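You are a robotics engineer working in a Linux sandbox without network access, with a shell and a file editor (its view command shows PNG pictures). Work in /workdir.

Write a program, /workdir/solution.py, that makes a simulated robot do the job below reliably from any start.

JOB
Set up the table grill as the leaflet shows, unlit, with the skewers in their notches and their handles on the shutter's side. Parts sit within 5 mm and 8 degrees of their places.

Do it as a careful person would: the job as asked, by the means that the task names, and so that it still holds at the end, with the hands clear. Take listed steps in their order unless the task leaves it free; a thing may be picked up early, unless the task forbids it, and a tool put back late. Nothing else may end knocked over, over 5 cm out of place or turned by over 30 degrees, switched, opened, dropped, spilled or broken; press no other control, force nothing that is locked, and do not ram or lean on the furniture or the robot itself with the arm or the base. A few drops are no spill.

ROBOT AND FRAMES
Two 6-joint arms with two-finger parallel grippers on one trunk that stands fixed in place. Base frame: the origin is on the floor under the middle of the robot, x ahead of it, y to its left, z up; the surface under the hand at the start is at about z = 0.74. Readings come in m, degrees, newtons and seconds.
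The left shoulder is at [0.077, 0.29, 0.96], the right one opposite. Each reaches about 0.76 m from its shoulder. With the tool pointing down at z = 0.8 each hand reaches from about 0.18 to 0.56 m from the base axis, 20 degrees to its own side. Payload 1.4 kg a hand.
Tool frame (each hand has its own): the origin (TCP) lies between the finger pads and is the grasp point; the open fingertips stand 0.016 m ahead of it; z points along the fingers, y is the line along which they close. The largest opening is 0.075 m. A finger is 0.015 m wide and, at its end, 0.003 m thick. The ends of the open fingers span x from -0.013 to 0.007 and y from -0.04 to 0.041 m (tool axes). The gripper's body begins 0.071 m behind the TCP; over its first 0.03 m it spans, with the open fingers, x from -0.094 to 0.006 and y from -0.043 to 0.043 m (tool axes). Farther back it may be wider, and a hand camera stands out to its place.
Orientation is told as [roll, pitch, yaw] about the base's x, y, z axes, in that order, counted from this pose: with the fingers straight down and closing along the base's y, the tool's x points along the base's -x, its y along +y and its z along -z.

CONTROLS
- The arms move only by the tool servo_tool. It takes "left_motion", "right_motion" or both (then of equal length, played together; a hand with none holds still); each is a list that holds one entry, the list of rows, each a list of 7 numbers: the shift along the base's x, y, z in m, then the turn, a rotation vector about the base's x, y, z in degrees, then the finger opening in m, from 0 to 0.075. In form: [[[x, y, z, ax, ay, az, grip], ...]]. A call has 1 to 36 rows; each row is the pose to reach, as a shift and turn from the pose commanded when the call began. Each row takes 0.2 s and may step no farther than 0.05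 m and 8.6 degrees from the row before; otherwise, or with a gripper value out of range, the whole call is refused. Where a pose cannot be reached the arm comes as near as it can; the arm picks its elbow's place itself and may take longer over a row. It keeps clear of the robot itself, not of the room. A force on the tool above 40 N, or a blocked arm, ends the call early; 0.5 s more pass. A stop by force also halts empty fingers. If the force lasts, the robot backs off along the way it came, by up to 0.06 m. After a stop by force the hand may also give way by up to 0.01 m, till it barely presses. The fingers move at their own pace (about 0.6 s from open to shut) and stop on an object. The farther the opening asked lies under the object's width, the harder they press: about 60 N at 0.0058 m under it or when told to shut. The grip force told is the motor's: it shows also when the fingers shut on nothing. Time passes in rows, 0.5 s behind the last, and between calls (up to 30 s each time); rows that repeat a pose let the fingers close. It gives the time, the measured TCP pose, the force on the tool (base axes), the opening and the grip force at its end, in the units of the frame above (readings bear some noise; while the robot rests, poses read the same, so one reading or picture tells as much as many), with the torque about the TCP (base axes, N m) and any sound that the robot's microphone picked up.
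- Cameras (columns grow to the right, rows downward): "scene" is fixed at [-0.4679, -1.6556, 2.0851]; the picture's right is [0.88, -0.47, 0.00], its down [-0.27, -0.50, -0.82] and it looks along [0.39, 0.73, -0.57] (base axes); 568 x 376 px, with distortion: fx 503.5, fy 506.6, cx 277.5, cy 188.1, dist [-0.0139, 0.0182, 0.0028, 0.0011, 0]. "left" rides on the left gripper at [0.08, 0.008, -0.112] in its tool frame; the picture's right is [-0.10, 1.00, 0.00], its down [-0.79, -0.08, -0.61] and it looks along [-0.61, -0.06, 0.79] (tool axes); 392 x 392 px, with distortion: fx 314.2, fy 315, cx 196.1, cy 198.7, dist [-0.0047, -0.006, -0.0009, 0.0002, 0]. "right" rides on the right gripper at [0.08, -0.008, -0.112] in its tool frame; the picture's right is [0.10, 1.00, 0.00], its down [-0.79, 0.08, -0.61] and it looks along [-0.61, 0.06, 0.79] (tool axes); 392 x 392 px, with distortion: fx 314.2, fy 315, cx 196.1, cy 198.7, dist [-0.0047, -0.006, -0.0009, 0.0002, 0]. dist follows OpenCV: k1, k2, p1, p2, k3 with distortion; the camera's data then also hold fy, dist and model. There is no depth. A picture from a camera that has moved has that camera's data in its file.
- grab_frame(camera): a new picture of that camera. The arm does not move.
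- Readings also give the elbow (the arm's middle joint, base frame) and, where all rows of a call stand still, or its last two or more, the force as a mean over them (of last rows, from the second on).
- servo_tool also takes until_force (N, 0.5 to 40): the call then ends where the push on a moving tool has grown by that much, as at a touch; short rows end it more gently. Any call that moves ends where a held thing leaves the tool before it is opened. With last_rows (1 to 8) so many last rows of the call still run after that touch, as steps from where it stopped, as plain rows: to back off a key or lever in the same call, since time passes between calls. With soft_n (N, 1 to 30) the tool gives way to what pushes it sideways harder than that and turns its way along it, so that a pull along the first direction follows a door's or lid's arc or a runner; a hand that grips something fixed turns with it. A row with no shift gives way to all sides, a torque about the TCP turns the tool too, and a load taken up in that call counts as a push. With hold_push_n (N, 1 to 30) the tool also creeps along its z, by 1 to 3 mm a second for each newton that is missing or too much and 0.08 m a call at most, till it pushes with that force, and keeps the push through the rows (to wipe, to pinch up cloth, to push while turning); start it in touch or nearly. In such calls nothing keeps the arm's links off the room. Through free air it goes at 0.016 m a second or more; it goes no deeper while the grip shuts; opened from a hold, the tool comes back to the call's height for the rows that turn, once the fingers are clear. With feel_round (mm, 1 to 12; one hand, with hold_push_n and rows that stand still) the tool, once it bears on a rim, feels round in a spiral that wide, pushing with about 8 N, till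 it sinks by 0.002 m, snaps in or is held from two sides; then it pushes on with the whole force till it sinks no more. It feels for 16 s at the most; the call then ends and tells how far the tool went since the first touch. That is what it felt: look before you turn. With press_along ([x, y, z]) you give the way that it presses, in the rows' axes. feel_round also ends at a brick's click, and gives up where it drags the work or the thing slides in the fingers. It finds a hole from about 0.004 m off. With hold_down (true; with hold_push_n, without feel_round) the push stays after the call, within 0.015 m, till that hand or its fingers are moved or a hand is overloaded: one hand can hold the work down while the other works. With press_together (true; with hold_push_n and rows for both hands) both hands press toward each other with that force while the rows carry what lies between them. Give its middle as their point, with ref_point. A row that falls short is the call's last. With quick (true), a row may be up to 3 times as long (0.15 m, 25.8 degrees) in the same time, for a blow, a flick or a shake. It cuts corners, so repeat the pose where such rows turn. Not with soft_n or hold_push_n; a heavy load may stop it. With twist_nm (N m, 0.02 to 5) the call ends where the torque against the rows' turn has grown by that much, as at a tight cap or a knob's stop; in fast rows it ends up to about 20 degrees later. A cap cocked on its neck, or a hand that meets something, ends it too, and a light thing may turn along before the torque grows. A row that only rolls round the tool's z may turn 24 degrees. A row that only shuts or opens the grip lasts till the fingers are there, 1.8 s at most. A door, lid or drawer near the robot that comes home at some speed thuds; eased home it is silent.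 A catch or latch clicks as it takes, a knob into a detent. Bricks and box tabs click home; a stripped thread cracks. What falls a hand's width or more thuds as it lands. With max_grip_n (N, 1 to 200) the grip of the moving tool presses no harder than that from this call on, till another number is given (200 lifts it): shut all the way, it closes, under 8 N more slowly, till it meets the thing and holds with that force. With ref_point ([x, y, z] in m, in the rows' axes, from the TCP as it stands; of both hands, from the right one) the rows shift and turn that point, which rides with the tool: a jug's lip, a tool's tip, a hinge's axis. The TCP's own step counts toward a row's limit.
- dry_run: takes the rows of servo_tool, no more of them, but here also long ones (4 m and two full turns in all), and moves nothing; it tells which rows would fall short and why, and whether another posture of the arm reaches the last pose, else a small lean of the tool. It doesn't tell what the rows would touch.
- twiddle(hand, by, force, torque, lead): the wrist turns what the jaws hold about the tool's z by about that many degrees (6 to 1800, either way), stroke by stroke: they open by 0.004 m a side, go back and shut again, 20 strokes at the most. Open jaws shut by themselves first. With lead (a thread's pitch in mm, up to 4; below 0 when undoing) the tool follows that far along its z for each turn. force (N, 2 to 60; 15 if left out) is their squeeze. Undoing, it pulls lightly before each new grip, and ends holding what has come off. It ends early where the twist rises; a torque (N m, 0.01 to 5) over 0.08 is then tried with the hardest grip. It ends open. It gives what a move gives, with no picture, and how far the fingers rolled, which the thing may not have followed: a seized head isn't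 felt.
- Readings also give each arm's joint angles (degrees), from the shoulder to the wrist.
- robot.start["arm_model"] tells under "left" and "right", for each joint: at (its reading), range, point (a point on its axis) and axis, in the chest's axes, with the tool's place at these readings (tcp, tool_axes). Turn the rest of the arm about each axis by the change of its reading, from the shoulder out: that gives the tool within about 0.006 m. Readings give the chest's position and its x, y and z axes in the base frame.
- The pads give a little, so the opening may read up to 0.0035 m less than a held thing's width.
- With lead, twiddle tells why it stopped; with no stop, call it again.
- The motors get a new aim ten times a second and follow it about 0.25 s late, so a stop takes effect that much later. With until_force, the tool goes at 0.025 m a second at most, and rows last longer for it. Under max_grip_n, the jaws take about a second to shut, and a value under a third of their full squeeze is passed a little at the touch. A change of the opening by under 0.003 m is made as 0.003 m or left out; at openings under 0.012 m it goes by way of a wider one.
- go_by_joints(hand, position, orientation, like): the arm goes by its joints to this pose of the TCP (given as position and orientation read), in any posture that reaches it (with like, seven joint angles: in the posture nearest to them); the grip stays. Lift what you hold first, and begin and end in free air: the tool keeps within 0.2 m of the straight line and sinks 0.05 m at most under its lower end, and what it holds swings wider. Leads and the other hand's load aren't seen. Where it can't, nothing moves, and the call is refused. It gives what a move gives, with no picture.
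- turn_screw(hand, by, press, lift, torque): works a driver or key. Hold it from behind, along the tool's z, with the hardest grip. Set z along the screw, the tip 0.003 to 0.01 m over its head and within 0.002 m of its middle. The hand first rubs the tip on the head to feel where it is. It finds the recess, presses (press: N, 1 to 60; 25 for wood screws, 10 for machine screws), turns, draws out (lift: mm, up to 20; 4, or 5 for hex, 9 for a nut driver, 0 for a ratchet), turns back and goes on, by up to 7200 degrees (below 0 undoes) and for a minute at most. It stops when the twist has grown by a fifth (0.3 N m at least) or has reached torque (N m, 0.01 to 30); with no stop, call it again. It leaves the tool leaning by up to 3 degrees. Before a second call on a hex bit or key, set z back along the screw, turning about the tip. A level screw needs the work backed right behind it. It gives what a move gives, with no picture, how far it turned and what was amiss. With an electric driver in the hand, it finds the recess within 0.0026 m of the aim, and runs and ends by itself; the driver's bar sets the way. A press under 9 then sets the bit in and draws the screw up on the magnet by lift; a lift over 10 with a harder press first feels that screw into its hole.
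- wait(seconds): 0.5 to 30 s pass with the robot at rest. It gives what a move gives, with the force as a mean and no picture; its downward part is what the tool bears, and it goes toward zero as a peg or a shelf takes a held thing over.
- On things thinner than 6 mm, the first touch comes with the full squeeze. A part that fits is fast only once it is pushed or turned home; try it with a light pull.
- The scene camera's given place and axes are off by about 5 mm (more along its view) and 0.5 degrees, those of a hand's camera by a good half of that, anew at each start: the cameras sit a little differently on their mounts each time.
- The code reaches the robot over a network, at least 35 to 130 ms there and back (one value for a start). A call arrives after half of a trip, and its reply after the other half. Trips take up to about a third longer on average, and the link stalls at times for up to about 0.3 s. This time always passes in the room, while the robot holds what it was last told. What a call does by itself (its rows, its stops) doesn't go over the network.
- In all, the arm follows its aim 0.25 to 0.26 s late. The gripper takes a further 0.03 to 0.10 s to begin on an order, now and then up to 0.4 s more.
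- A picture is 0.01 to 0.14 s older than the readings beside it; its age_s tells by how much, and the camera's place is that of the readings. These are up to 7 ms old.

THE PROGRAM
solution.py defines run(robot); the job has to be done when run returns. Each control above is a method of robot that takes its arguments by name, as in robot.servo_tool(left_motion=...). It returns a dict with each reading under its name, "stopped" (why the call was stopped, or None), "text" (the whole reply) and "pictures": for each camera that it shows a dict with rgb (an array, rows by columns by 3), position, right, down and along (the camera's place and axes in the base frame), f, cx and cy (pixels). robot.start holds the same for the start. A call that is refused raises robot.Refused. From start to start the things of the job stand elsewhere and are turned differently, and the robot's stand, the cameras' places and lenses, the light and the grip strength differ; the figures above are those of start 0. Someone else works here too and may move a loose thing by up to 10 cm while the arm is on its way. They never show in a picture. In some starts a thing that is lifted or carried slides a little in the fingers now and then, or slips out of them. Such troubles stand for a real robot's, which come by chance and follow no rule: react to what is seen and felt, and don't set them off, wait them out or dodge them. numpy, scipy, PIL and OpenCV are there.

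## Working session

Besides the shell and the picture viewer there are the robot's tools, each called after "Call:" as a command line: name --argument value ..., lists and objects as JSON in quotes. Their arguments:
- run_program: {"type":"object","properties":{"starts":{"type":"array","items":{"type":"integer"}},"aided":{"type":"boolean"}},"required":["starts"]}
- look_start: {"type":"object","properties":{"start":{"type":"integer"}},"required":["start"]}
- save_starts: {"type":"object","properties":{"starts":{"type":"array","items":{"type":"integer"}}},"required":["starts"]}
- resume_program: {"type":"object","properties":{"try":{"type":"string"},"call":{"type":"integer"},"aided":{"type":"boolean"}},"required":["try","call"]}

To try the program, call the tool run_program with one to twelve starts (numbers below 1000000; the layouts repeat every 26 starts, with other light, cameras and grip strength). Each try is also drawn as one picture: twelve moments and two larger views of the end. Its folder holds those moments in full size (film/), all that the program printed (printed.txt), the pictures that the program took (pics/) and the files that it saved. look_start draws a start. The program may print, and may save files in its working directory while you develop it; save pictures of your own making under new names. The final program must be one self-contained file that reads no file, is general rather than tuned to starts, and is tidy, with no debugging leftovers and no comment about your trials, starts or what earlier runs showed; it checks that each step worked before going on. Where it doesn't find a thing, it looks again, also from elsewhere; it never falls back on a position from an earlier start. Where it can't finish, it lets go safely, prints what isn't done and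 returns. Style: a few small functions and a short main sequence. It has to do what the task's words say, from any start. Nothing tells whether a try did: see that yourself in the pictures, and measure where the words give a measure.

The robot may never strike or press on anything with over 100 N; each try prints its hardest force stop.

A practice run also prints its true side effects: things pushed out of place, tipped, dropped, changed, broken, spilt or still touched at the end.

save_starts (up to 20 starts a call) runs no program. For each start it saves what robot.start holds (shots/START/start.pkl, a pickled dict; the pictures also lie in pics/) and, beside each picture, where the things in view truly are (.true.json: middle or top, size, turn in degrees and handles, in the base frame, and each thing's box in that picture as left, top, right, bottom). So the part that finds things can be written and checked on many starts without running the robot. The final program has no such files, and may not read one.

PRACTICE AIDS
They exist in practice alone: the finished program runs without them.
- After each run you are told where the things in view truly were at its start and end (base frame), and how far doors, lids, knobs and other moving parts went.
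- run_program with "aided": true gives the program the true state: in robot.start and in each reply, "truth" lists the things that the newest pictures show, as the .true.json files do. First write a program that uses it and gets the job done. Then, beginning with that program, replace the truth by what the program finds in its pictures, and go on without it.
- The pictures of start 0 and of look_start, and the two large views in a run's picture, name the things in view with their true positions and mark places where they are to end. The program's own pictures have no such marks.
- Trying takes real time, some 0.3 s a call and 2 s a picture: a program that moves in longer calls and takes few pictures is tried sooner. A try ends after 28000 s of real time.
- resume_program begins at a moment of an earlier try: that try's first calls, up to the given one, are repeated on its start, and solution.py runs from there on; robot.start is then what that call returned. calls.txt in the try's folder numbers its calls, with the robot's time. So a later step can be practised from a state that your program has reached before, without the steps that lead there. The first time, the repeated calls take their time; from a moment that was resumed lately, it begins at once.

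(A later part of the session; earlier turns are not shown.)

```bash
cd /workdir; ls; wc -l src/*.py; cat build.py
```

```text
build.py
c1.py
c2.py
c3.py
cam.py
cases
ch.py
ch2.py
ch3.py
ch4.py
ch5.py
ch6.py
ch7.py
core.py
cs.py
drawlay.py
ds.py
e1.py
e2.py
e3.py
ed.py
en.py
f1.py
f2.py
far.py
far2.py
far3.py
far4.py
far5.py
far6.py
g1.py
g2.pkl
g2.py
g3.pkl
g3.py
g4.pkl
g4.py
hl.py
hs.py
j1.py
j2.py
kin.py
l1.py
l2.py
l3.py
lay.py
layouts.pkl
lg.py
lib0.py
mklay.py
mv.py
ov.py
p1.py
p2.pkl
p2.py
pg.py
ph1.py
ph2.py
ph3.py
pics
plot.py
replay.py
rk1.py
rk2.py
rk3.py
rk4.py
ro1.py
rp.py
rpl.py
runs
sheet.py
shots
sk1.py
sk2.py
sk3.py
sk4.py
sk5.py
solution.py
src
st1.py
st2.py
st3.py
st4.py
st5.py
start0
sv1.py
sv2.py
sv3.py
t1.py
t10.py
t11.py
t12.py
t13.py
t14.py
t15.py
t16.py
t16s.py
t2.py
t3.py
t4.py
t5.py
t6.py
t7.py
t8.py
t9.py
truth.py
u1.py
u2.py
u3.py
u4.py
u5.py
view
x_dbg.py
x_fric.py
x_main.py
x_survey.py
x_tow.py
   305 src/a_geo.py
   184 src/b_see.py
   218 src/c_arm.py
    91 src/d_plan.py
   102 src/e_find.py
   185 src/f_bench.py
   148 src/g_grip.py
   302 src/h_hand.py
   189 src/i_slide.py
   107 src/j_main.py
  1831 total
import glob,sys
src=''.join(open(f).read() for f in sorted(glob.glob('/workdir/src/[a-y]_*.py')))
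open('/workdir/core.py','w').write(src)
if len(sys.argv)>1:
    open('/workdir/solution.py','w').write(src+''.join('\n\n'+open(f).read() for f in sys.argv[1:] if f!='final'))
```

```bash
cd /workdir; cat src/a_geo.py src/b_see.py
```

```text
"""Sets up the table grill as its leaflet shows.

The hand cameras find every part by fitting its shape to their pictures. The same fits calibrate the arms, so that
grips and placings, which are planned clear of everything around, land within about a millimetre.
Lengths are in metres and angles in radians, except in the tables of measures (millimetres and degrees).
"""
import itertools
from collections import Counter, namedtuple
from contextlib import suppress
from copy import copy
from functools import cached_property, lru_cache
from types import SimpleNamespace

import cv2
import numpy as np
from numpy.linalg import inv, norm
from scipy.linalg import block_diag
from scipy.ndimage import maximum_filter
from scipy.sparse.csgraph import dijkstra
from scipy.spatial.transform import Rotation
from scipy.special import expit

MM, DEG = 1e-3, np.pi / 180
TABLE = 0.74
OPEN = 0.075
X, Y, Z = 0, 1, 2
RNG = np.random.default_rng(0)


class Trouble(Exception):
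    """A step did not work out."""


SETBACKS = Trouble, ValueError  # the latter: a fit or a plan with nothing to go by


# ---------------------------------------------------------------- poses (4 x 4, any number of them at once)

def shift(x=0.0, y=0.0, z=0.0):
    place = np.stack(np.broadcast_arrays(x, y, z), -1)
    pose = np.tile(np.eye(4), place.shape[:-1] + (1, 1))
    pose[..., :3, 3] = place
    return pose


def turn(axis, angle):
    pose = np.tile(np.eye(4), np.shape(angle) + (1, 1))
    i, j = (axis + 1) % 3, (axis + 2) % 3
    pose[..., i, i] = pose[..., j, j] = np.cos(angle)
    pose[..., j, i], pose[..., i, j] = np.sin(angle), -np.sin(angle)
    return pose


def twist(move):
    """The pose made of a shift and a rotation vector."""
    pose = shift(move[..., 0], move[..., 1], move[..., 2])
    pose[..., :3, :3] = Rotation.from_rotvec(move[..., 3:].reshape(-1, 3)).as_matrix().reshape(pose[..., :3, :3].shape)
    return pose


def untwist(pose):
    turns = Rotation.from_matrix(pose[..., :3, :3].reshape(-1, 3, 3)).as_rotvec()
    return np.concatenate([pose[..., :3, 3], turns.reshape(pose[..., :3, 3].shape)], -1)


def apply(pose, points):
    return points @ np.swapaxes(pose[..., :3, :3], -1, -2) + pose[..., None, :3, 3]


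def unit(vectors):
    return vectors / (norm(vectors, axis=-1, keepdims=True) + 1e-12)


def six(millimetres, degrees):
    """Three lengths and three angles; one number stands for all three."""
    return np.r_[np.broadcast_to(millimetres, 3) * MM, np.broadcast_to(degrees, 3) * DEG]


def combinations(*choices):
    """One flat array for each list of choices, together holding every combination."""
    return [grid.ravel() for grid in np.meshgrid(*choices, indexing='ij')]


def between(start, end, step=0.01, angle=3 * DEG):
    """The poses of a straight move, without its start."""
    move = untwist(inv(start) @ end)
    count = int(max(norm(move[:3]) / step, norm(move[3:]) / angle)) + 1
    return start @ twist(np.arange(1, count + 1)[:, None] / count * move)


# ---------------------------------------------------------------- shapes

def box_distance(points, boxes):
    """Signed distance of points (..., 3) from each of the boxes (n, 3, 2)."""
    x, y, z = (np.maximum(boxes[:, i, 0] - points[..., i, None], points[..., i, None] - boxes[:, i, 1]) for i in range(3))
    return np.sqrt(x.clip(0) ** 2 + y.clip(0) ** 2 + z.clip(0) ** 2) + np.minimum(np.maximum(np.maximum(x, y), z), 0)


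def box_edges(boxes, step):
    """Points on the outer and inner edges of a union of boxes, the edges' directions, and the ways out of the solid."""
    edges = [np.zeros((3, 0, 3))]
    for box, axis, a, b in itertools.product(boxes, range(3), (0, 1), (0, 1)):
        way, u, v = np.roll(np.eye(3), -axis, 0)
        count = int(np.ptp(box[axis]) / step + 0.5)
        along = box[axis, 0] + np.ptp(box[axis]) * (np.arange(count) + 0.5) / max(count, 1)
        line = along[:, None] * way + u * box[:, a] + v * box[:, b]
        sides = np.array([u + v, u - v, v - u, -u - v])
        filled = (box_distance(line[:, None] + 0.2 * MM * sides, boxes) < 0).any(-1)
        edges.append(np.stack([line, 0 * line + way, filled @ -sides])[:, filled.sum(1) % 2 == 1])
    return np.concatenate(edges, 1)


def mirrored(boxes, axis):
    """The boxes (x from, x to, y from, y to, z from, z to) and their mirror images."""
    images = np.array(boxes, float).reshape(-1, 3, 2)
    images[:, axis] = -images[:, axis, ::-1]
    return list(boxes) + images.reshape(-1, 6).tolist()


def lump(middle, half, profile, squareness, axis=X):
    """The corners of a rounded body: rings round an axis, scaled as the profile says."""
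    angle = np.arange(16) * np.pi / 8
    ring = np.stack([np.cos(angle), np.sin(angle)], 1)
    ring /= norm(ring, squareness, axis=1, keepdims=True)
    points = [(side * along, *(scale * point)) for along, scale in profile for side in (-1, 1) for point in ring]
    return np.roll(points, axis, 1) * half + middle


class Shape:
    """A union of boxes and rounded lumps, given in millimetres."""

    def __init__(self, boxes=(), lumps=(), step=3):
        self.boxes = np.reshape(boxes, (-1, 3, 2)) * MM
        self.lumps = [np.array(points) * MM for points in lumps]
        self.step = step * MM
        around = np.reshape([np.stack([p.min(0), p.max(0)], 1) for p in self.lumps], (-1, 3, 2))
        self.solids = np.concatenate([self.boxes, around])
        self.cores = np.concatenate([self.boxes, around + np.ptp(around, axis=2)[..., None] * [0.12, -0.12]])
        self.bounds = np.stack([self.solids[..., 0].min(0), self.solids[..., 1].max(0)], 1)
        self.middle, self.size = self.bounds.mean(1), np.ptp(self.bounds, axis=1)
        self.foot = np.array(list(itertools.product(*self.bounds[:2], [0])))

    @cached_property
    def edges(self):
        return box_edges(self.boxes, self.step)

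    @cached_property
    def skin(self):
        """Points that stand for the shape in checks for clearance."""
        return np.vstack([box_edges(self.boxes, 5 * MM)[0][::2], *(points[::2] for points in self.lumps)])

    def rolled(self, angle):
        """The shape's pose when it is turned about the line through its middle."""
        return shift(z=self.middle[Z]) @ turn(X, angle) @ shift(z=-self.middle[Z])

    def lowest(self, pose):
        return apply(pose, self.skin)[..., Z].min(-1)

    def outline(self, eye):
        """Points on the edges and the lumps' contours as seen from eye, their directions, and how far they may swell."""
        parts = [self.edges * np.reshape((1, 1, 0.35 * MM), (3, 1, 1))]
        for corners in self.lumps:
            middle = corners.mean(0)
            rays = (corners - eye) @ np.linalg.svd([middle - eye])[2].T
            flat = (rays[:, 1:] / np.abs(rays[:, :1]) * norm(middle - eye)).astype(np.float32)
            ring = cv2.convexHull(flat, returnPoints=False)[:, 0]
            ring = np.r_[ring, ring[0]]
            length = np.r_[0, np.cumsum(norm(np.diff(flat[ring], axis=0), axis=1))]
            along = np.arange(self.step / 2, length[-1], self.step)
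            points = np.stack([np.interp(along, length, c) for c in corners[ring].T], 1)
            ways = unit(np.diff(corners[ring], axis=0)[np.searchsorted(length, along) - 1])
            outs = unit(np.cross(ways, points - eye))
            parts.append([points, ways, outs * np.sign(np.sum(outs * (points - middle))) * 0.8 * MM])
        return np.concatenate(parts, 1)


def hidden(points, eye, boxes):
    """Whether a box lies between the eye and each point."""
    way = (eye - points)[..., None, :] + 1e-9
    a, b = (boxes[..., 0] + 1e-4 - points[..., None, :]) / way, (boxes[..., 1] - 1e-4 - points[..., None, :]) / way
    enter, leave = np.minimum(a, b).max(-1), np.maximum(a, b).min(-1)
    return ((leave > np.maximum(enter, 0.01)) & (enter < 1)).any(-1)


def skewer_shape(pieces):
    return Shape([(-70, 66, -1.6, 1.6, 8.9, 12.1), (-100, -70, -4.5, 4.5, 8.5, 12.5)], pieces, 2.5)


# Each shape stands on z = 0 with its length along x. The grill's shutter side is -y; a skewer's handle is at -x.
SHAPES = {
    'grill': Shape(
        [(-130, 130, -50, 50, 6, 20.5), (-31.9, 31.9, -76.9, -66, 12, 16.6)]
        + mirrored([(-130, 130, 50, 66, 6, 100), (-114, 114, 40, 50, 20.5, 46)], Y)
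        + mirrored([(114, 130, -50, 50, 20.5, 86.6), (114, 130, -37.8, 37.8, 86.6, 100), (102, 114, -40, 40, 20.5, 46),
                    (114, 130, 48.2, 50, 86.6, 100), (114, 130, -50, -48.2, 86.6, 100), (84, 96, -66.8, -66, 8, 84),
                    (29.3, 31.9, -76.9, -66, 16.6, 45), (21.1, 29.3, -76.9, -74.4, 16.6, 45)], X), step=4),
    'shutter': Shape([(-28, 28, -3, 3, 0, 45)], step=2),
    'holder': Shape([(-36, 36, -16, 16, 0, 4)] + mirrored([(-36, 36, 4.2, 16, 4, 16)], Y)
                    + mirrored([(29.5, 36, -4.2, 4.2, 4, 16)], X)),
    'pan': Shape([(-100, 100, -38, 38, 0, 2.5), (-18, 18, -2.7, 2.7, 2.5, 24)]
                 + mirrored([(-100, 100, 36, 38, 2.5, 10)], Y) + mirrored([(98, 100, -36, 36, 2.5, 10)], X)),
    'grate': Shape([(-55, 55, -9.2, 9.2, 0, 5.3), (-15.5, 15.5, -3.6, 3.6, 5.3, 24)]
                   + mirrored([(-55, 55, 40, 48.5, 0, 5.3)], Y)
                   + mirrored([(45.2, 55, -40, 40, 0, 5.3)]
                              + [(x - 4.15, x + 4.15, -40, 40, 0, 5.3) for x in (7.05, 21.15, 35.25)], X)),
    'charcoal': Shape(lumps=[lump((0, 0, 11.5), (42.5, 12.5, 11.5), [(1, .5), (.92, .72), (.7, .94), (.3, 1)], 3)]),
    'rail': Shape([(-130, 130, -4.5, 4.5, 0, 17.5)]
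                  + mirrored([(x + 2.6, end - 2.6, -4.5, 4.5, 17.5, 20.5) for x, end in ((0, 44), (44, 88), (88, 132.6))]
                             + [(x + 6, end - 6, -4.5, 4.5, 20.5, 24) for x, end in ((0, 44), (44, 88), (88, 133))], X)),
    'chicken': skewer_shape([lump((x, 0, z), half, [(1, .55), (.75, .88), (.3, 1)], 2.8) for x, z, *half in (
        (-22.5, 9.8, 13.3, 14.4, 11.9), (0.3, 10.8, 12.5, 14.5, 11.9), (25.8, 9.6, 11.2, 13.3, 11.4))]),
    'leek': skewer_shape([lump((x, 0, 10.5), (10.7, 14.4, 10.7), [(1, .93), (.94, 1)], 2, Y) for x in (-23, 0.7, 24.4)]),
    'platter': Shape([(-95, 95, -130, 130, 0, 4)] + mirrored([(-87, 87, 126, 130, 4, 8)], Y)
                     + mirrored([(91, 95, -122, 122, 4, 8)], X), step=6),
    'leaflet': Shape([(-215, 215, 0, 60, -30, 335)], step=6),
    # Where the hands never go, seen from the grill: its work place ends there.
    'beyond': Shape([(-1400, -480, -900, 900, -100, 900), (410, 900, -280, 400, 0, 35), (450, 900, 150, 400, 0, 350)]),
    # Where things may be that have not been found yet, seen from the grill and from the robot.
    'unsurveyed': Shape([(-900, 900, -300, 400, 0, 60), (-330, 270, 170, 400, 0, 120), (-330, 270, 230, 400, 0, 300)]),
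    'unknown': Shape([(150, 900, -900, 900, 700, 850), (520, 900, -900, 900, 700, 1050)]),
    'hand': Shape([(-95, 115, -60, 60, -280, 20)]),
    'trunk': Shape([(-100, 175, -430, 430, 783, 873)]),
    'shoulders': Shape([(-110, -30, -40, 40, 866, 1700)] + mirrored([(10, 115, 250, 350, 866, 1000)], Y)),
}


def clearance(points, radii, obstacles):
    """How far each set of balls (m, n, 3) stays from the table and the obstacles (shape, pose); exact up to 3 cm."""
    radii = np.broadcast_to(radii, points.shape[:-1])
    gap = np.minimum((points[..., Z] - TABLE - radii).min(1), 0.03)
    middles = points.mean(1)
    sizes = (norm(points[:1] - middles[:1, None], axis=2) + radii[:1]).max(initial=0)
    for shape, pose in obstacles:
        back = inv(pose)
        sets = np.flatnonzero(box_distance(apply(back, middles), shape.bounds[None])[:, 0] - sizes < gap.clip(0))
        local = apply(back, points[sets])
        out = np.abs(local - shape.middle) - shape.size / 2
        out = np.maximum(np.maximum(out[..., X], out[..., Y]), out[..., Z]) - radii[sets]
        rows, balls = np.nonzero(out < gap[sets, None].clip(0))
        np.minimum.at(gap, sets[rows], box_distance(local[rows, balls], shape.solids).min(-1) - radii[rows, balls])
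    return gap


def elbow_room(shape, poses, obstacles):
    """How far a shape at each of the poses stays from the obstacles, leaving the table aside."""
    up = shift(z=0.03)
    return clearance(apply(up @ poses, shape.skin), 0.0, [(other, up @ pose) for other, pose in obstacles])


# ---------------------------------------------------------------- the arm and its gripper

DOWN = turn(Y, np.pi)  # the tool pointing straight down, its camera on the robot's side
LINKS = [((0, 0, 0), Z), ((0.02, 0, 0), Y), ((0, 0, 0.264), Y), ((-0.06, 0, 0.245), Y), ((0, 0, 0.0739), X),
         ((0, 0, 0), Z)]
FLANGE = shift(0.0441, 0, 0.1663)
LIMITS = np.array([(-135, -70, 37, -86, -75, -116), (135, 116, 165, 86, 75, 116)]) * DEG
TIP = 16 * MM
SIGHT_LINE = unit(np.array([-0.08, 0, 0.123]))  # from the camera to the pads, in the tool's frame
# Cross-sections of a finger: z, x from, x to, and y from, y to as counted from the pad.
FINGER = np.array([(16, -5, 6, 0, 2.5), (-11, -29, 6, 0.5, 7.5), (-32, -49, 6, 1, 16), (-45, -70, 6, 1.3, 21),
                   (-53, -94, 6, 1.5, 24), (-70, -94, 6, 1.5, 24)]) * MM


def chain(joints):
    """The frames of the six joints and of the tool, seen from the arm's foot."""
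    frames = [np.eye(4)]
    for i, (offset, axis) in enumerate(LINKS):
        frames.append(frames[-1] @ shift(*offset) @ turn(axis, joints[..., i]))
    return frames[1:] + [frames[-1] @ FLANGE]


def solve_joints(tool, least_bend=0.0):
    """The joint angles for tool poses seen from the arm's foot; the elbow keeps the least bend if the arm is too short."""
    upper, fore, bend, link = 0.264, np.hypot(0.06, 0.245), np.arctan2(0.06, 0.245), 0.0739
    wrist = (tool @ inv(FLANGE))[..., :3, 3]
    heading = np.arctan2(wrist[..., Y], wrist[..., X])
    hand = turn(Z, -heading) @ tool
    pitch = np.arctan2(hand[..., X, Z], hand[..., Z, Z]) % (2 * np.pi)
    out = np.hypot(wrist[..., X], wrist[..., Y]) - 0.02 - link * np.sin(pitch)
    up = wrist[..., Z] - link * np.cos(pitch)
    cosine = np.clip((out ** 2 + up ** 2 - upper ** 2 - fore ** 2) / (2 * upper * fore), -1, np.cos(least_bend))
    elbow = np.arccos(cosine)
    shoulder = np.arctan2(out, up) - np.arctan2(fore * np.sin(elbow), upper + fore * cosine)
    return np.stack([heading, shoulder, elbow + bend, pitch - shoulder - elbow - bend,
                     -np.arcsin(hand[..., Y, Z].clip(-1, 1)), np.arctan2(hand[..., Y, X], hand[..., Y, Y])], -1)


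def finger_pieces(width):
    """The corners of the convex pieces of both fingers, those at the tips first."""
    return [np.array([(x, side * (width / 2 + y), z) for z, *spans in FINGER[i:i + 2]
                      for x in spans[:2] for y in spans[2:]]) for i in range(len(FINGER) - 1) for side in (-1, 1)]


@lru_cache(maxsize=None)
def hand_balls():
    """Points that cover the shut gripper and its camera in the tool's frame, how they move as it opens, and radii."""
    balls = []
    for z, side in itertools.product(np.r_[16:-30:-4, -34:-72:-9] * MM, (-1, 1)):
        x0, x1, y0, y1 = (np.interp(-z, -FINGER[:, 0], column) for column in FINGER[:, 1:].T)
        balls += [(x, side * y1, z, side / 2, 0) for x in np.linspace(x0, x1, int((x1 - x0) / 0.018) + 2)]
        balls += [(x, side * y0, z, side / 2, 0) for x in (x0, x1)]
    balls += [(x, y, -0.079, 0, 0.009) for x in np.linspace(-0.086, -0.002, 7) for y in (-0.036, 0, 0.036)]
    balls += [(-0.044, 0, -0.11, 0, 0.035), (-0.044, 0, -0.166, 0, 0.05), (0.087, 0, -0.122, 0, 0.021)]
    balls = np.array(balls + [(x, 0, -0.118, 0, 0.008) for x in (0, 0.02, 0.04, 0.06)])
    return balls[:, :3], balls[:, 3:4] * (0, 1, 0), balls[:, 4]


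# ---------------------------------------------------------------- pictures

def camera_pose(picture):
    pose = shift(*picture['position'])
    pose[:3, :3] = Rotation.from_matrix(np.array([picture[key] for key in ('right', 'down', 'along')]).T).as_matrix()
    return pose


def project(lens, points):
    """The pixels of points given in the camera's frame."""
    depth = np.maximum(points[..., Z], 1e-3)
    x, y = (points[..., X] / depth).clip(-1.5, 1.5), (points[..., Y] / depth).clip(-1.5, 1.5)
    k1, k2, p1, p2 = lens['dist'][:4]
    r = x * x + y * y
    scale = 1 + k1 * r + k2 * r * r
    return np.stack([lens['cx'] + lens['f'] * (x * scale + 2 * p1 * x * y + p2 * (r + 2 * x * x)),
                     lens['cy'] + lens['fy'] * (y * scale + p1 * (r + 2 * y * y) + 2 * p2 * x * y)], -1)


def lookup(image, pixels):
    """The image's values at the pixels, nought outside."""
    column, row = np.moveaxis(np.rint(pixels).astype(int), -1, 0)
    height, width = image.shape[-2:]
    inside = (column >= 0) & (column < width) & (row >= 0) & (row < height)
    return image[..., row.clip(0, height - 1), column.clip(0, width - 1)] * inside


def unobstructed(lens, mount, width):
    """Which pixels the hand's own gripper leaves free."""
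    free = np.zeros(lens['rgb'].shape[:2], np.uint8)
    free[1:-1, 1:-1] = 1
    body = np.array(list(itertools.product((-0.094, 0.007), (-0.07, 0.07), (-0.064, -0.09))))
    for piece in finger_pieces(width) + [body]:
        cv2.fillConvexPoly(free, cv2.convexHull(np.rint(project(lens, apply(inv(mount), piece))).astype(np.int32)), 0)
    return cv2.erode(free, np.ones((7, 7), np.uint8)) > 0


DARK, PALE, RED, AMBER, GREEN = range(5)


class View:
    """A picture of a hand camera, and the means to fit shapes to it."""

    def __init__(self, picture, free):
        self.picture, self.free = picture, free
        self.tones = cv2.GaussianBlur(np.sqrt(picture['rgb'].astype(np.float32)), (0, 0), 0.7)

    @cached_property
    def edge_maps(self):
        """For two blurs and twelve directions, how much edge there is near each pixel."""
        dx, dy = (cv2.Sobel(self.tones, cv2.CV_32F, *order) / 8 for order in ((1, 0), (0, 1)))
        strongest = (dx * dx + dy * dy).argmax(-1)[..., None]
        dx, dy = (np.take_along_axis(d, strongest, -1)[..., 0] for d in (dx, dy))
        strength, angle = np.minimum(np.hypot(dx, dy), 0.4) * self.free, np.arctan2(dy, dx)
        sharp = [strength * np.square(np.square(np.square(np.cos(angle - k * np.pi / 12)))) for k in range(12)]
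        return [[np.uint8(cv2.GaussianBlur(edges, (0, 0), blur) * 630) for edges in sharp] for blur in (2.5, 1.3)]

    @cached_property
    def colours(self):
        """How well each pixel suits each of the COLOURS, judged against the wood of the table."""
        logs = np.log(cv2.GaussianBlur(self.picture['rgb'].astype(np.float32), (0, 0), 0.8) + 4)
        light, warm, green = np.moveaxis(logs @ np.float32([[1 / 3, 1, -0.45], [1 / 3, 0, 1], [1 / 3, -1, -0.55]]), -1, 0)
        wood = self.free * np.exp(-((warm - 0.42) / 0.12) ** 2 - ((green - 0.02) / 0.05) ** 2) + 1e-6
        for _ in range(3):
            warm, green = warm - np.average(warm, weights=wood), green - np.average(green, weights=wood)
            wood = self.free * np.exp(-(warm / 0.09) ** 2 - (green / 0.025) ** 2) + 1e-6
        warm = warm - (cv2.medianBlur(np.uint8(warm.clip(0, 0.3) * 255), 101) / 255) * (warm / 0.1).clip(0, 1)  # shade is warmer
        light = light - np.average(light, weights=wood)
        light = light - cv2.blur(light * wood, (91, 91)) / (cv2.blur(wood, (91, 91)) + 0.01)
        grey = expit((0.17 * np.minimum(abs(light), 0.9) - 0.17 - warm) / 0.03) * expit((0.04 - green) / 0.02)
        ruddy, yellow = expit((warm - 0.2) / 0.05), expit((green - 0.09 * warm + 0.01) / 0.02)
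        leek = expit((green - 0.09) / 0.02) * expit((0.2 - warm) / 0.04)
        return np.float32([grey * expit(-light / 0.06), grey * expit(light / 0.06), ruddy * (1 - yellow), ruddy * yellow, leek])

    def nearest_edges(self, pixels, normals, reach):
        """How far along each normal the likeliest edge lies, and whether there is one."""
        steps = np.arange(-reach - 1, reach + 1.1, 0.5)
        across = pixels[:, None] + steps[:, None] * normals[:, None]
        profile = np.mean([cv2.remap(self.tones, (across + k * normals[:, None, ::-1] * (1, -1)).astype(np.float32),
                                     None, cv2.INTER_LINEAR, borderMode=cv2.BORDER_REPLICATE) for k in range(-2, 3)], 0)
        slope = norm(profile[:, 2:] - profile[:, :-2], axis=-1)
        before, here, after, steps = slope[:, :-2], slope[:, 1:-1], slope[:, 2:], steps[2:-2]
        peaks = (here >= before) & (here > after) & (here > 0.2)
        score = peaks * np.minimum(here, 1.5) * np.exp(-(steps / reach) ** 2)
        best = np.arange(len(pixels)), score.argmax(1)
        fine = 0.25 * (before - after)[best] / np.minimum((before - 2 * here + after)[best], -1e-6)
        return steps[best[1]] + fine.clip(-0.25, 0.25), peaks[best]


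class Sight:
    """The outline of a shape in a view. The shape's pose is given in the camera's frame, as are those of the blockers."""

    def __init__(self, view, shape, pose, blockers):
        self.view, self.shape, self.pose, self.blockers = view, shape, pose, blockers
        points, ways, swells = shape.outline(inv(pose)[:3, 3])
        seen = lookup(view.free, project(view.picture, apply(pose, points)))
        for other, place in [(shape, pose), *blockers]:
            local, eye = apply(inv(place) @ pose, points), inv(place)[:3, 3]
            if other is shape or hidden(local[seen], eye, other.bounds[None]).any():
                seen[seen] = ~hidden(local[seen], eye, other.cores)
        self.points, self.swells, rough = points[seen], swells[seen], np.flatnonzero(seen) >= shape.edges.shape[1]
        along = np.diff(project(view.picture, apply(pose, self.points + np.multiply.outer((0, MM), ways[seen]))), axis=0)[0]
        normals, self.weights = unit(along)[:, ::-1] * (-1, 1), np.minimum(norm(along, axis=1), 1) + 1e-9
        # A lump's contour may be some pixels off; points that run in a rare direction have more votes.
        self.normals = normals * (1 + rough * 0.6 * MM * view.picture['f'] / norm(apply(pose, self.points), axis=1))[:, None]
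        rarity = np.sum(normals @ inv(normals.T * self.weights @ normals + 3 * np.eye(2)) * normals, 1)
        self.votes = np.sqrt(self.weights) * (1 + self.weights.sum() * rarity)

    def moved(self, move):
        return Sight(self.view, self.shape, self.pose @ twist(move), self.blockers)

    def scores(self, level, moves):
        """How well the outline lies on blurred edges after each of the twists."""
        marks = np.cumsum(self.votes)
        some = np.searchsorted(marks, np.linspace(0, marks[-1], 120, endpoint=False))
        bins = np.rint(np.arctan2(*self.normals[some].T[::-1]) * 12 / np.pi).astype(int) % 12
        pixels = project(self.view.picture, apply(self.pose @ twist(moves), self.points[some]))
        return sum(lookup(edges, pixels[:, bins == k]).sum(1) for k, edges in enumerate(self.view.edge_maps[level]))

    def misfits(self, poses, swells, reach):
        """For each point: how a step from the first pose and swell to each later one moves it across the outline, how far
        off the nearest edge lies, how far that can be trusted, and its votes."""
        pixels = project(self.view.picture, apply(poses, self.points + swells[:, None, None] * self.swells))
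        offsets, found = self.view.nearest_edges(pixels[0], self.normals, reach)
        steps = np.sum((pixels[1:] - pixels[0]) * self.normals, -1) / np.sum(self.normals ** 2, -1)
        return np.c_[steps.T, offsets, found * self.weights * min(2, 300 / len(found)), self.votes]


def fit(sights, spread):
    """The twist that lays a shape on the pictures, its covariance, and the share of the outline that fits."""
    return max((fine_fit(sights, spread, start) for start in [np.zeros(6), *rough_fits(sights, spread)]),
               key=lambda fit: fit[2] - 0.004 * fit[0] @ inv(spread) @ fit[0])


def fit_with_leeway(sights, spread, leeways, jumps=()):
    """A fit, and by which of the leeways it takes the shape to have moved: by none, unless that fits clearly better.

    The jumps are other poses in which the shape may lie, seen from the expected one.
    """
    best, merit, still = None, -1, np.zeros(6)
    for penalty, leeway, jump in [(0, still, still), *((0.06, still, jump) for jump in map(untwist, jumps)),
                                  *((0.08 * rank, leeway, still) for rank, leeway in enumerate(leeways, 1))]:
        if merit < 1 - penalty:
            move, left, share = fit([sight.moved(jump) for sight in sights], spread + np.diag(leeway ** 2))
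            if share - penalty > merit:
                best, merit = (untwist(twist(jump) @ twist(move)), left, share, leeway), share - penalty
    return best


def rough_fits(sights, spread):
    """A few unlike twists, out of many drawn from the spread (a covariance), that lay the outline on edges."""
    sights, best = [sight for sight in sights if len(sight.points) >= 12], np.zeros((1, 6))
    for level, scale, count in ((0, 1.3, 1500), (0, 0.35, 600), (1, 0.2, 600), (1, 0.1, 600)) * bool(sights):
        tries = np.resize(best, (count, 6)) + scale * RNG.normal(size=(count, 6)) @ np.linalg.cholesky(spread).T
        scores = sum(sight.scores(level, tries) for sight in sights) * (1 - 0.004 * np.sum(tries @ inv(spread) * tries, 1))
        tries, best = tries[np.argsort(-scores)], []
        pixels = np.hstack([project(s.view.picture, apply(s.pose @ twist(tries), s.shape.foot)) for s in sights])
        while len(tries) and len(best) < 20:
            best.append(tries[0])
            unlike = norm(pixels - pixels[0], axis=2).mean(1) > 4
            tries, pixels = tries[unlike], pixels[unlike]
    return best[:5]


def fine_fit(sights, spread, start):
    move, firmness = np.r_[start, 0], inv(block_diag(spread, 1))
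    poses, sights = [sight.pose for sight in sights], [sight.moved(start) for sight in sights]
    for reach in (4, 3, 2, 2, 1.5):
        nudged = move + 1e-5 * np.eye(8, 7, -1)
        rows = [sight.misfits(pose @ twist(nudged[:, :6]), nudged[:, 6], reach)
                for pose, sight in zip(poses, sights) if len(sight.points) >= 12]
        if not rows:
            return np.zeros(6), spread, 0.0
        rows = np.vstack(rows)
        slopes, (offsets, weights, votes), step = rows[:, :7] / 1e-5, rows[:, 7:].T, np.zeros(7)
        for _ in range(5):
            misfit = offsets - slopes @ step
            trust = weights / (1 + (misfit / (0.35 * reach)) ** 2)
            left = inv(slopes.T * trust @ slopes + firmness)
            step = left @ (slopes.T @ (trust * offsets) - firmness @ move)
        move = move + step
    return move[:6], left[:6, :6], np.average((weights > 0) & (np.abs(misfit) < 1), weights=votes)
```

```bash
cd /workdir; cat src/c_arm.py src/d_plan.py
```

```text
# ---------------------------------------------------------------- what is known, and how well

class Belief:
    """One Kalman filter over all small unknowns: the errors of the arms and cameras and of the things' places."""

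    def __init__(self):
        self.values, self.spread = np.zeros(0), np.zeros((0, 0))

    def add(self, doubt):
        slots = slice(len(self.values), len(self.values) + len(doubt))
        self.values, self.spread = np.r_[self.values, 0 * doubt], block_diag(self.spread, np.diag(doubt ** 2))
        return slots

    def fade(self, slots, doubt, keep=0.0):
        """Forgets some unknowns, wholly or in part."""
        self.values[slots] *= keep
        self.spread[slots] *= keep
        self.spread[:, slots] *= keep
        self.spread[slots, slots] += (1 - keep ** 2) * np.diag(doubt ** 2)

    def widen(self, slots, doubt):
        """Allows that some unknowns have changed."""
        self.spread[slots, slots] += np.diag(doubt ** 2)

    def expect(self, predict, noise):
        """A predicted pose, how its twist depends on the unknowns, and its covariance."""
        pose = predict(self.values)
        slopes = untwist(inv(pose) @ predict(self.values + 1e-6 * np.eye(len(self.values)))).T / 1e-6
        return pose, slopes, slopes @ self.spread @ slopes.T + np.diag(noise ** 2)

    def learn(self, predict, noise, seen, left):
        """Takes in that a picture moved the predicted pose to seen and cut its covariance down to left."""
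        before = self.values
        _, slopes, spread = self.expect(predict, noise)
        gain = self.spread @ slopes.T @ inv(spread)
        for _ in range(3):
            surprise = untwist(inv(predict(self.values)) @ seen) + slopes @ (self.values - before)
            self.values = before + gain @ surprise
        self.spread = self.spread - gain @ (spread - left) @ gain.T
        self.spread = (self.spread + self.spread.T) / 2


BELIEF = Belief()


class Frame:
    """A pose known roughly: a base pose, on a carrier if there is one, times a small unknown twist."""

    def __init__(self, base, doubt, carrier=None):
        self.slots, self.base, self.carrier = BELIEF.add(doubt), base, carrier

    def put(self, base, doubt, carrier=None):
        self.base, self.carrier = base, carrier
        BELIEF.fade(self.slots, doubt)

    def loosen(self, doubt):
        """Keeps the pose but allows that it has changed."""
        self.put(self.base @ twist(BELIEF.values[self.slots]), doubt, self.carrier)

    def pose_for(self, values):
        own = self.base @ twist(values[..., self.slots])
        return own if self.carrier is None else self.carrier.pose_for(values) @ own

    @property
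    def pose(self):
        return self.pose_for(BELIEF.values)


class Thing(Frame):
    def __init__(self, kind, base, doubt, carrier=None):
        super().__init__(base, doubt, carrier)
        self.kind, self.shape, self.origin = kind, SHAPES[kind], base
        self.corrections, self.inspected = 0, False

    @property
    def middle(self):
        return apply(self.pose, self.shape.middle[None])[0]


# ---------------------------------------------------------------- driving an arm

OFFSETS = np.array([1, 1.5, 1.5, 3, 3, 3]) * DEG  # how far the joints may be from their readings
DRIFT = six(0.8, 0.2)  # the part of the tool's error that changes from place to place
LEAST_BEND = 20 * DEG  # a straighter elbow makes the force reading run wild


class Arm:
    """One arm with its camera. Joint angles are those read; poses are the true ones as far as known."""

    def __init__(self, robot, side):
        self.robot, self.side, self.sign = robot, side, 1 if side == 'left' else -1
        self.foot = Frame(shift(0.06, 0.3 * self.sign, 0.96), six(5, 0.7))
        self.offsets, self.sag, self.drift = map(BELIEF.add, (OFFSETS, np.ones(3) * DEG, DRIFT))
        self.joints, self.aim, self.grip, self.held = np.zeros(6), None, OPEN, None
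        self.note(robot.start)
        self.lens = robot.start['pictures'][side]
        self.camera = Frame(inv(self.reading) @ camera_pose(self.lens), six(3, 0.4), self)

    def note(self, reply):
        self.reading = shift(*reply[self.side + '_position']) @ DOWN
        tilt = Rotation.from_euler('xyz', reply[self.side + '_orientation'], degrees=True)
        self.reading[:3, :3] = tilt.as_matrix() @ self.reading[:3, :3]
        joints = solve_joints(inv(self.foot.base) @ self.reading)
        BELIEF.fade(self.drift, DRIFT, 0.97 * np.exp(-norm(joints - self.joints) / 1.5))
        self.joints, self.width = joints, reply[self.side + '_gripper_width']
        self.force = np.array(reply[self.side + '_force'])

    def joint_errors(self, values, joints):
        lever = np.sin(np.cumsum(joints[..., 1:4], -1)) * (0.5, 0.5, 0.3)
        lever = np.cumsum(lever[..., ::-1], -1)[..., ::-1] - (0.7, 0.4, 0)
        return values[..., self.offsets] + (values[..., self.sag] * lever) @ np.eye(6)[1:4]

    def pose_for(self, values, joints=None):
        joints = self.joints if joints is None else joints
        tool = chain(joints + self.joint_errors(values, joints))[-1]
        return self.foot.pose_for(values) @ tool @ twist(values[..., self.drift])

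    @property
    def pose(self):
        return self.pose_for(BELIEF.values)

    def joints_for(self, tools):
        tools = inv(self.foot.pose) @ tools @ inv(twist(BELIEF.values[self.drift]))
        true = solve_joints(tools, LEAST_BEND + BELIEF.values[self.offsets][2])
        return true - self.joint_errors(BELIEF.values, true - self.joint_errors(BELIEF.values, true))

    def slack(self, tools):
        """How far the joints stay within their limits at these poses; below zero the arm cannot get there."""
        joints = self.joints_for(tools)
        return np.minimum(joints - LIMITS[0], LIMITS[1] - joints).min(-1)

    def play(self, path, pace=1.0, touch=False):
        """Follows a path of joint angles; pace 1 is the fastest.

        Counting from the reading makes up for the arm's lag. After a touch it counts from the aim, lest force builds up.
        """
        path, self.aim = np.vstack([self.joints if self.aim is None else self.aim, path]), None
        path = np.vstack([path[:1], *(np.linspace(a, b, int(norm(b - a) / 0.02) + 2)[1:] for a, b in zip(path, path[1:]))])
        poses = self.foot.base @ chain(path)[-1]
        steps = untwist(inv(poses[:-1]) @ poses[1:])
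        effort = np.c_[norm(steps[:, :3], axis=1) / 0.04, norm(steps[:, 3:], axis=1) / (7 * DEG), abs(np.diff(path, axis=0)) / (9 * DEG)]
        effort = np.r_[0, np.cumsum(effort.max(1))] / pace
        marks = np.linspace(0, effort[-1], int(effort[-1]) + 2)
        marks = np.r_[marks, marks[-1], marks[-1]]  # the last rows let the arm come to rest
        rows = self.foot.base @ chain(np.stack([np.interp(marks, effort, angles) for angles in path.T], 1))[-1]
        for first in range(0, len(rows) - 1, 36):
            self.send(rows[first], rows[first + 1:first + 37])
        self.aim = path[-1] if touch else None

    def send(self, start, poses, **options):
        turns = Rotation.from_matrix(poses[:, :3, :3] @ start[:3, :3].T).as_rotvec(degrees=True)
        rows = np.c_[poses[:, :3, 3] - start[:3, 3], turns, np.full(len(poses), self.grip)]
        try:
            reply = self.robot.servo_tool(**{self.side + '_motion': [rows.tolist()]}, **options)
        except self.robot.Refused as refusal:
            raise Trouble(refusal)
        self.note(reply)
        if reply['stopped']:
            raise Trouble(reply['stopped'])

    def move(self, *tools, pace=0.4, touch=False):
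        """Straight moves from pose to pose; it tells by how far the tool fell short of the last."""
        self.play(self.joints_for(np.vstack([between(*leg) for leg in zip((self.pose, *tools), tools)])), pace, touch)
        return norm((self.pose - tools[-1])[:3, 3])

    def set_grip(self, width, **options):
        self.grip = float(np.clip(width, 0, OPEN))
        self.send(np.eye(4), np.eye(4)[None], **options)

    def look(self):
        picture = self.robot.grab_frame(camera=self.side)['pictures'][self.side]
        self.joints = solve_joints(inv(self.foot.base) @ camera_pose(picture) @ inv(self.camera.base))
        return Shot(self, picture, unobstructed(picture, inv(self.pose) @ self.camera.pose, self.width))

    def find_fingertips(self, picture):
        """Tells where the camera truly sits from where it sees the fingers."""
        tips = Thing('hand', np.eye(4), six(0.1, 0.05), self)
        tips.shape = Shape(lumps=[piece / MM for piece in finger_pieces(self.width)[:2]], step=1)
        Shot(self, picture, np.ones(picture['rgb'].shape[:2], bool)).locate(tips)


class Shot(View):
    """A view together with the arm's posture when it was taken."""

    def __init__(self, arm, picture, free):
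        super().__init__(picture, free)
        self.arm, self.joints = arm, arm.joints

    def eye_for(self, values):
        camera = self.arm.camera
        return self.arm.pose_for(values, self.joints) @ camera.base @ twist(values[..., camera.slots])

    @property
    def eye(self):
        return self.eye_for(BELIEF.values)

    def sight(self, thing, others=(), pose=None):
        """What the others leave in view of a thing's outline, at its own pose or at another."""
        back = inv(self.eye)
        blockers = [(other.shape, back @ other.pose) for other in others if other is not thing]
        return Sight(self, thing.shape, back @ (thing.pose if pose is None else pose), blockers)

    def locate(self, thing, others=(), least=0.5, leeways=(), start=None):
        """The share of a thing's outline that can be laid on edges; if that is enough, the belief learns from it."""
        def predict(values):
            return inv(self.eye_for(values)) @ thing.pose_for(values)
        noise, sights = six(0.3, 0.1), [self.sight(thing, others)]
        pose, _, spread = BELIEF.expect(predict, noise)
        if start is None:
            move, left, share, leeway = fit_with_leeway(sights, spread, leeways if len(sights[0].points) > 20 else ())
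        else:
            (move, left, share), leeway = fine_fit(sights, spread, untwist(inv(thing.pose) @ start)), np.zeros(6)
        if share >= least:
            BELIEF.widen(thing.slots, leeway)
            BELIEF.learn(predict, noise, pose @ twist(move), left)
        return share


# ---------------------------------------------------------------- finding a way

def hand_room(tools, widths, obstacles):
    """The clearance of the gripper at these poses and openings."""
    points, spreading, radii = hand_balls()
    return clearance(apply(tools, points + spreading * np.reshape(widths, (-1, 1, 1))), radii, obstacles)


def arm_room(arm, joints, obstacles):
    """The clearance of the gripper and of what it holds at these joint angles."""
    tools = arm.pose_for(BELIEF.values, joints)
    room = hand_room(tools, max(arm.width, arm.grip), obstacles)
    if arm.held:
        load = tools @ inv(arm.pose) @ arm.held.pose
        room = np.minimum(room, clearance(apply(load, arm.held.shape.skin), 0.0, obstacles))
    return room


def route(arm, goal, obstacles):
    """Joint angles that lead to the goal, well clear of everything but near both ends."""
    ends = np.array([arm.joints, goal])
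    tools, end_room = arm.pose_for(BELIEF.values, ends), arm_room(arm, ends, obstacles)
    exits = arm.joints_for(np.vstack([shift(z=up) @ tools @ shift(z=-back) for up in (0, 0.03, 0.07, 0.12)
                                      for back in (0, 0.03, 0.07)][1:]))
    for caution in (1, 0.7, 0.5, 0.3):
        def free(joints):
            away = norm(arm.pose_for(BELIEF.values, joints)[:, None, :3, 3] - tools[:, :3, 3], axis=-1)
            need = np.minimum((end_room - 0.3 * end_room.clip(0) - MM + 0.25 * caution * away).min(1), 0.025 * caution)
            return arm_room(arm, joints, obstacles) >= need
        nodes = ends[0] + RNG.uniform(-0.4, 1.4, (500, 1)).clip(0, 1) * (ends[1] - ends[0])
        nodes += RNG.uniform(0.03, 0.5, (500, 1)) * (RNG.normal(size=(500, 6)) * (0.6, 0.8, 1, 1, 1, 1) - np.eye(6)[1])
        nodes = np.vstack([exits, nodes]).clip(*LIMITS)
        way = shortest_way(np.vstack([ends, nodes[free(nodes)]]), free)
        if way is not None:
            return way
    raise Trouble('no free way for the %s arm' % arm.side)


def shortest_way(nodes, free):
    """The shortest chain of free straight moves from the first node to the second, if there is one."""
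    costs = norm((nodes[:, None] - nodes) * (1, 1, 0.8, 0.5, 0.5, 0.3), axis=-1) + 0.1
    checked = set()
    for _ in range(300):
        before, way = dijkstra(costs, indices=1, return_predecessors=True)[1], [0]
        while before[way[-1]] >= 0:
            way.append(before[way[-1]])
        if way[-1] != 1:
            return None
        for a, b in set(zip(way, way[1:])) - checked:
            if not free(np.linspace(nodes[a], nodes[b], int(costs[a, b] / 0.025) + 2)[1:-1]).all():
                costs[a, b] = costs[b, a] = 0
                break
            checked.add((a, b))
        else:
            return nodes[way[1:]]


def viewpoints(targets, near, far):
    """Many chance poses of the tool from which its camera looks at one of the targets, past the fingers."""
    targets = targets[RNG.integers(len(targets), size=4000)]
    yaw, tilt, lean = RNG.uniform((-110, -20, -25), (110, 40, 25), (len(targets), 3)).T * DEG
    spot = (0.08, 0, -0.112) + RNG.uniform(near, far, (len(targets), 1)) * (-np.sin(21 * DEG), 0, np.cos(21 * DEG))
    return shift(*targets.T) @ turn(Z, yaw) @ turn(Y, -tilt) @ turn(X, lean) @ DOWN @ shift(*-spot.T)


def in_sight(arm, tools, points, screens):
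    """How large each point's surroundings would show from each pose of the tool; nought if behind a screen."""
    mount = inv(arm.pose) @ arm.camera.pose
    eyes, free = tools @ mount, unobstructed(arm.lens, mount, max(arm.width, arm.grip))
    local = apply(inv(eyes), points)
    seen = lookup(free, project(arm.lens, local)) & (local[..., Z] > 0)
    load = [(arm.held.shape.cores, tools @ inv(arm.pose) @ arm.held.pose)] if arm.held else []
    for boxes, pose in screens + load:
        back, (rows, columns) = np.broadcast_to(inv(pose), tools.shape), np.nonzero(seen)
        seen[rows, columns] = ~hidden(apply(back, points)[rows, columns], (back @ eyes)[rows, :3, 3], boxes)
    return seen * 0.3 * (eyes[:, None, Z, 3] - points[:, Z]) / np.sum(local ** 2, -1)


def precision(arm, tools, thing, screens):
    """How well a shot from each pose of the tool would pin down a thing's pose, from nought to one."""
    points, ways, _ = thing.shape.outline((inv(thing.pose) @ shift(*thing.middle + (0, 0, 1)))[:3, 3])
    some = RNG.permutation(len(points))[:150]
    points, ways = apply(thing.pose, points[some]), ways[some] @ thing.pose[:3, :3].T
    sizes = in_sight(arm, tools, points, screens + [(thing.shape.cores, thing.pose)]).clip(0, 1.4)
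    rays = points - (tools @ inv(arm.pose) @ arm.camera.pose)[:, None, :3, 3]
    normals = np.cross(rays, ways) * (sizes / norm(rays, axis=-1))[..., None]
    slopes = np.concatenate([normals, np.cross(points - thing.middle, normals) / 0.05], -1)
    spread = inv(0.4 * np.swapaxes(slopes, 1, 2) @ slopes + 0.04 * np.eye(6))
    return (1 + np.trace(spread, axis1=1, axis2=2)) ** -0.5 * sizes.any(1)
```

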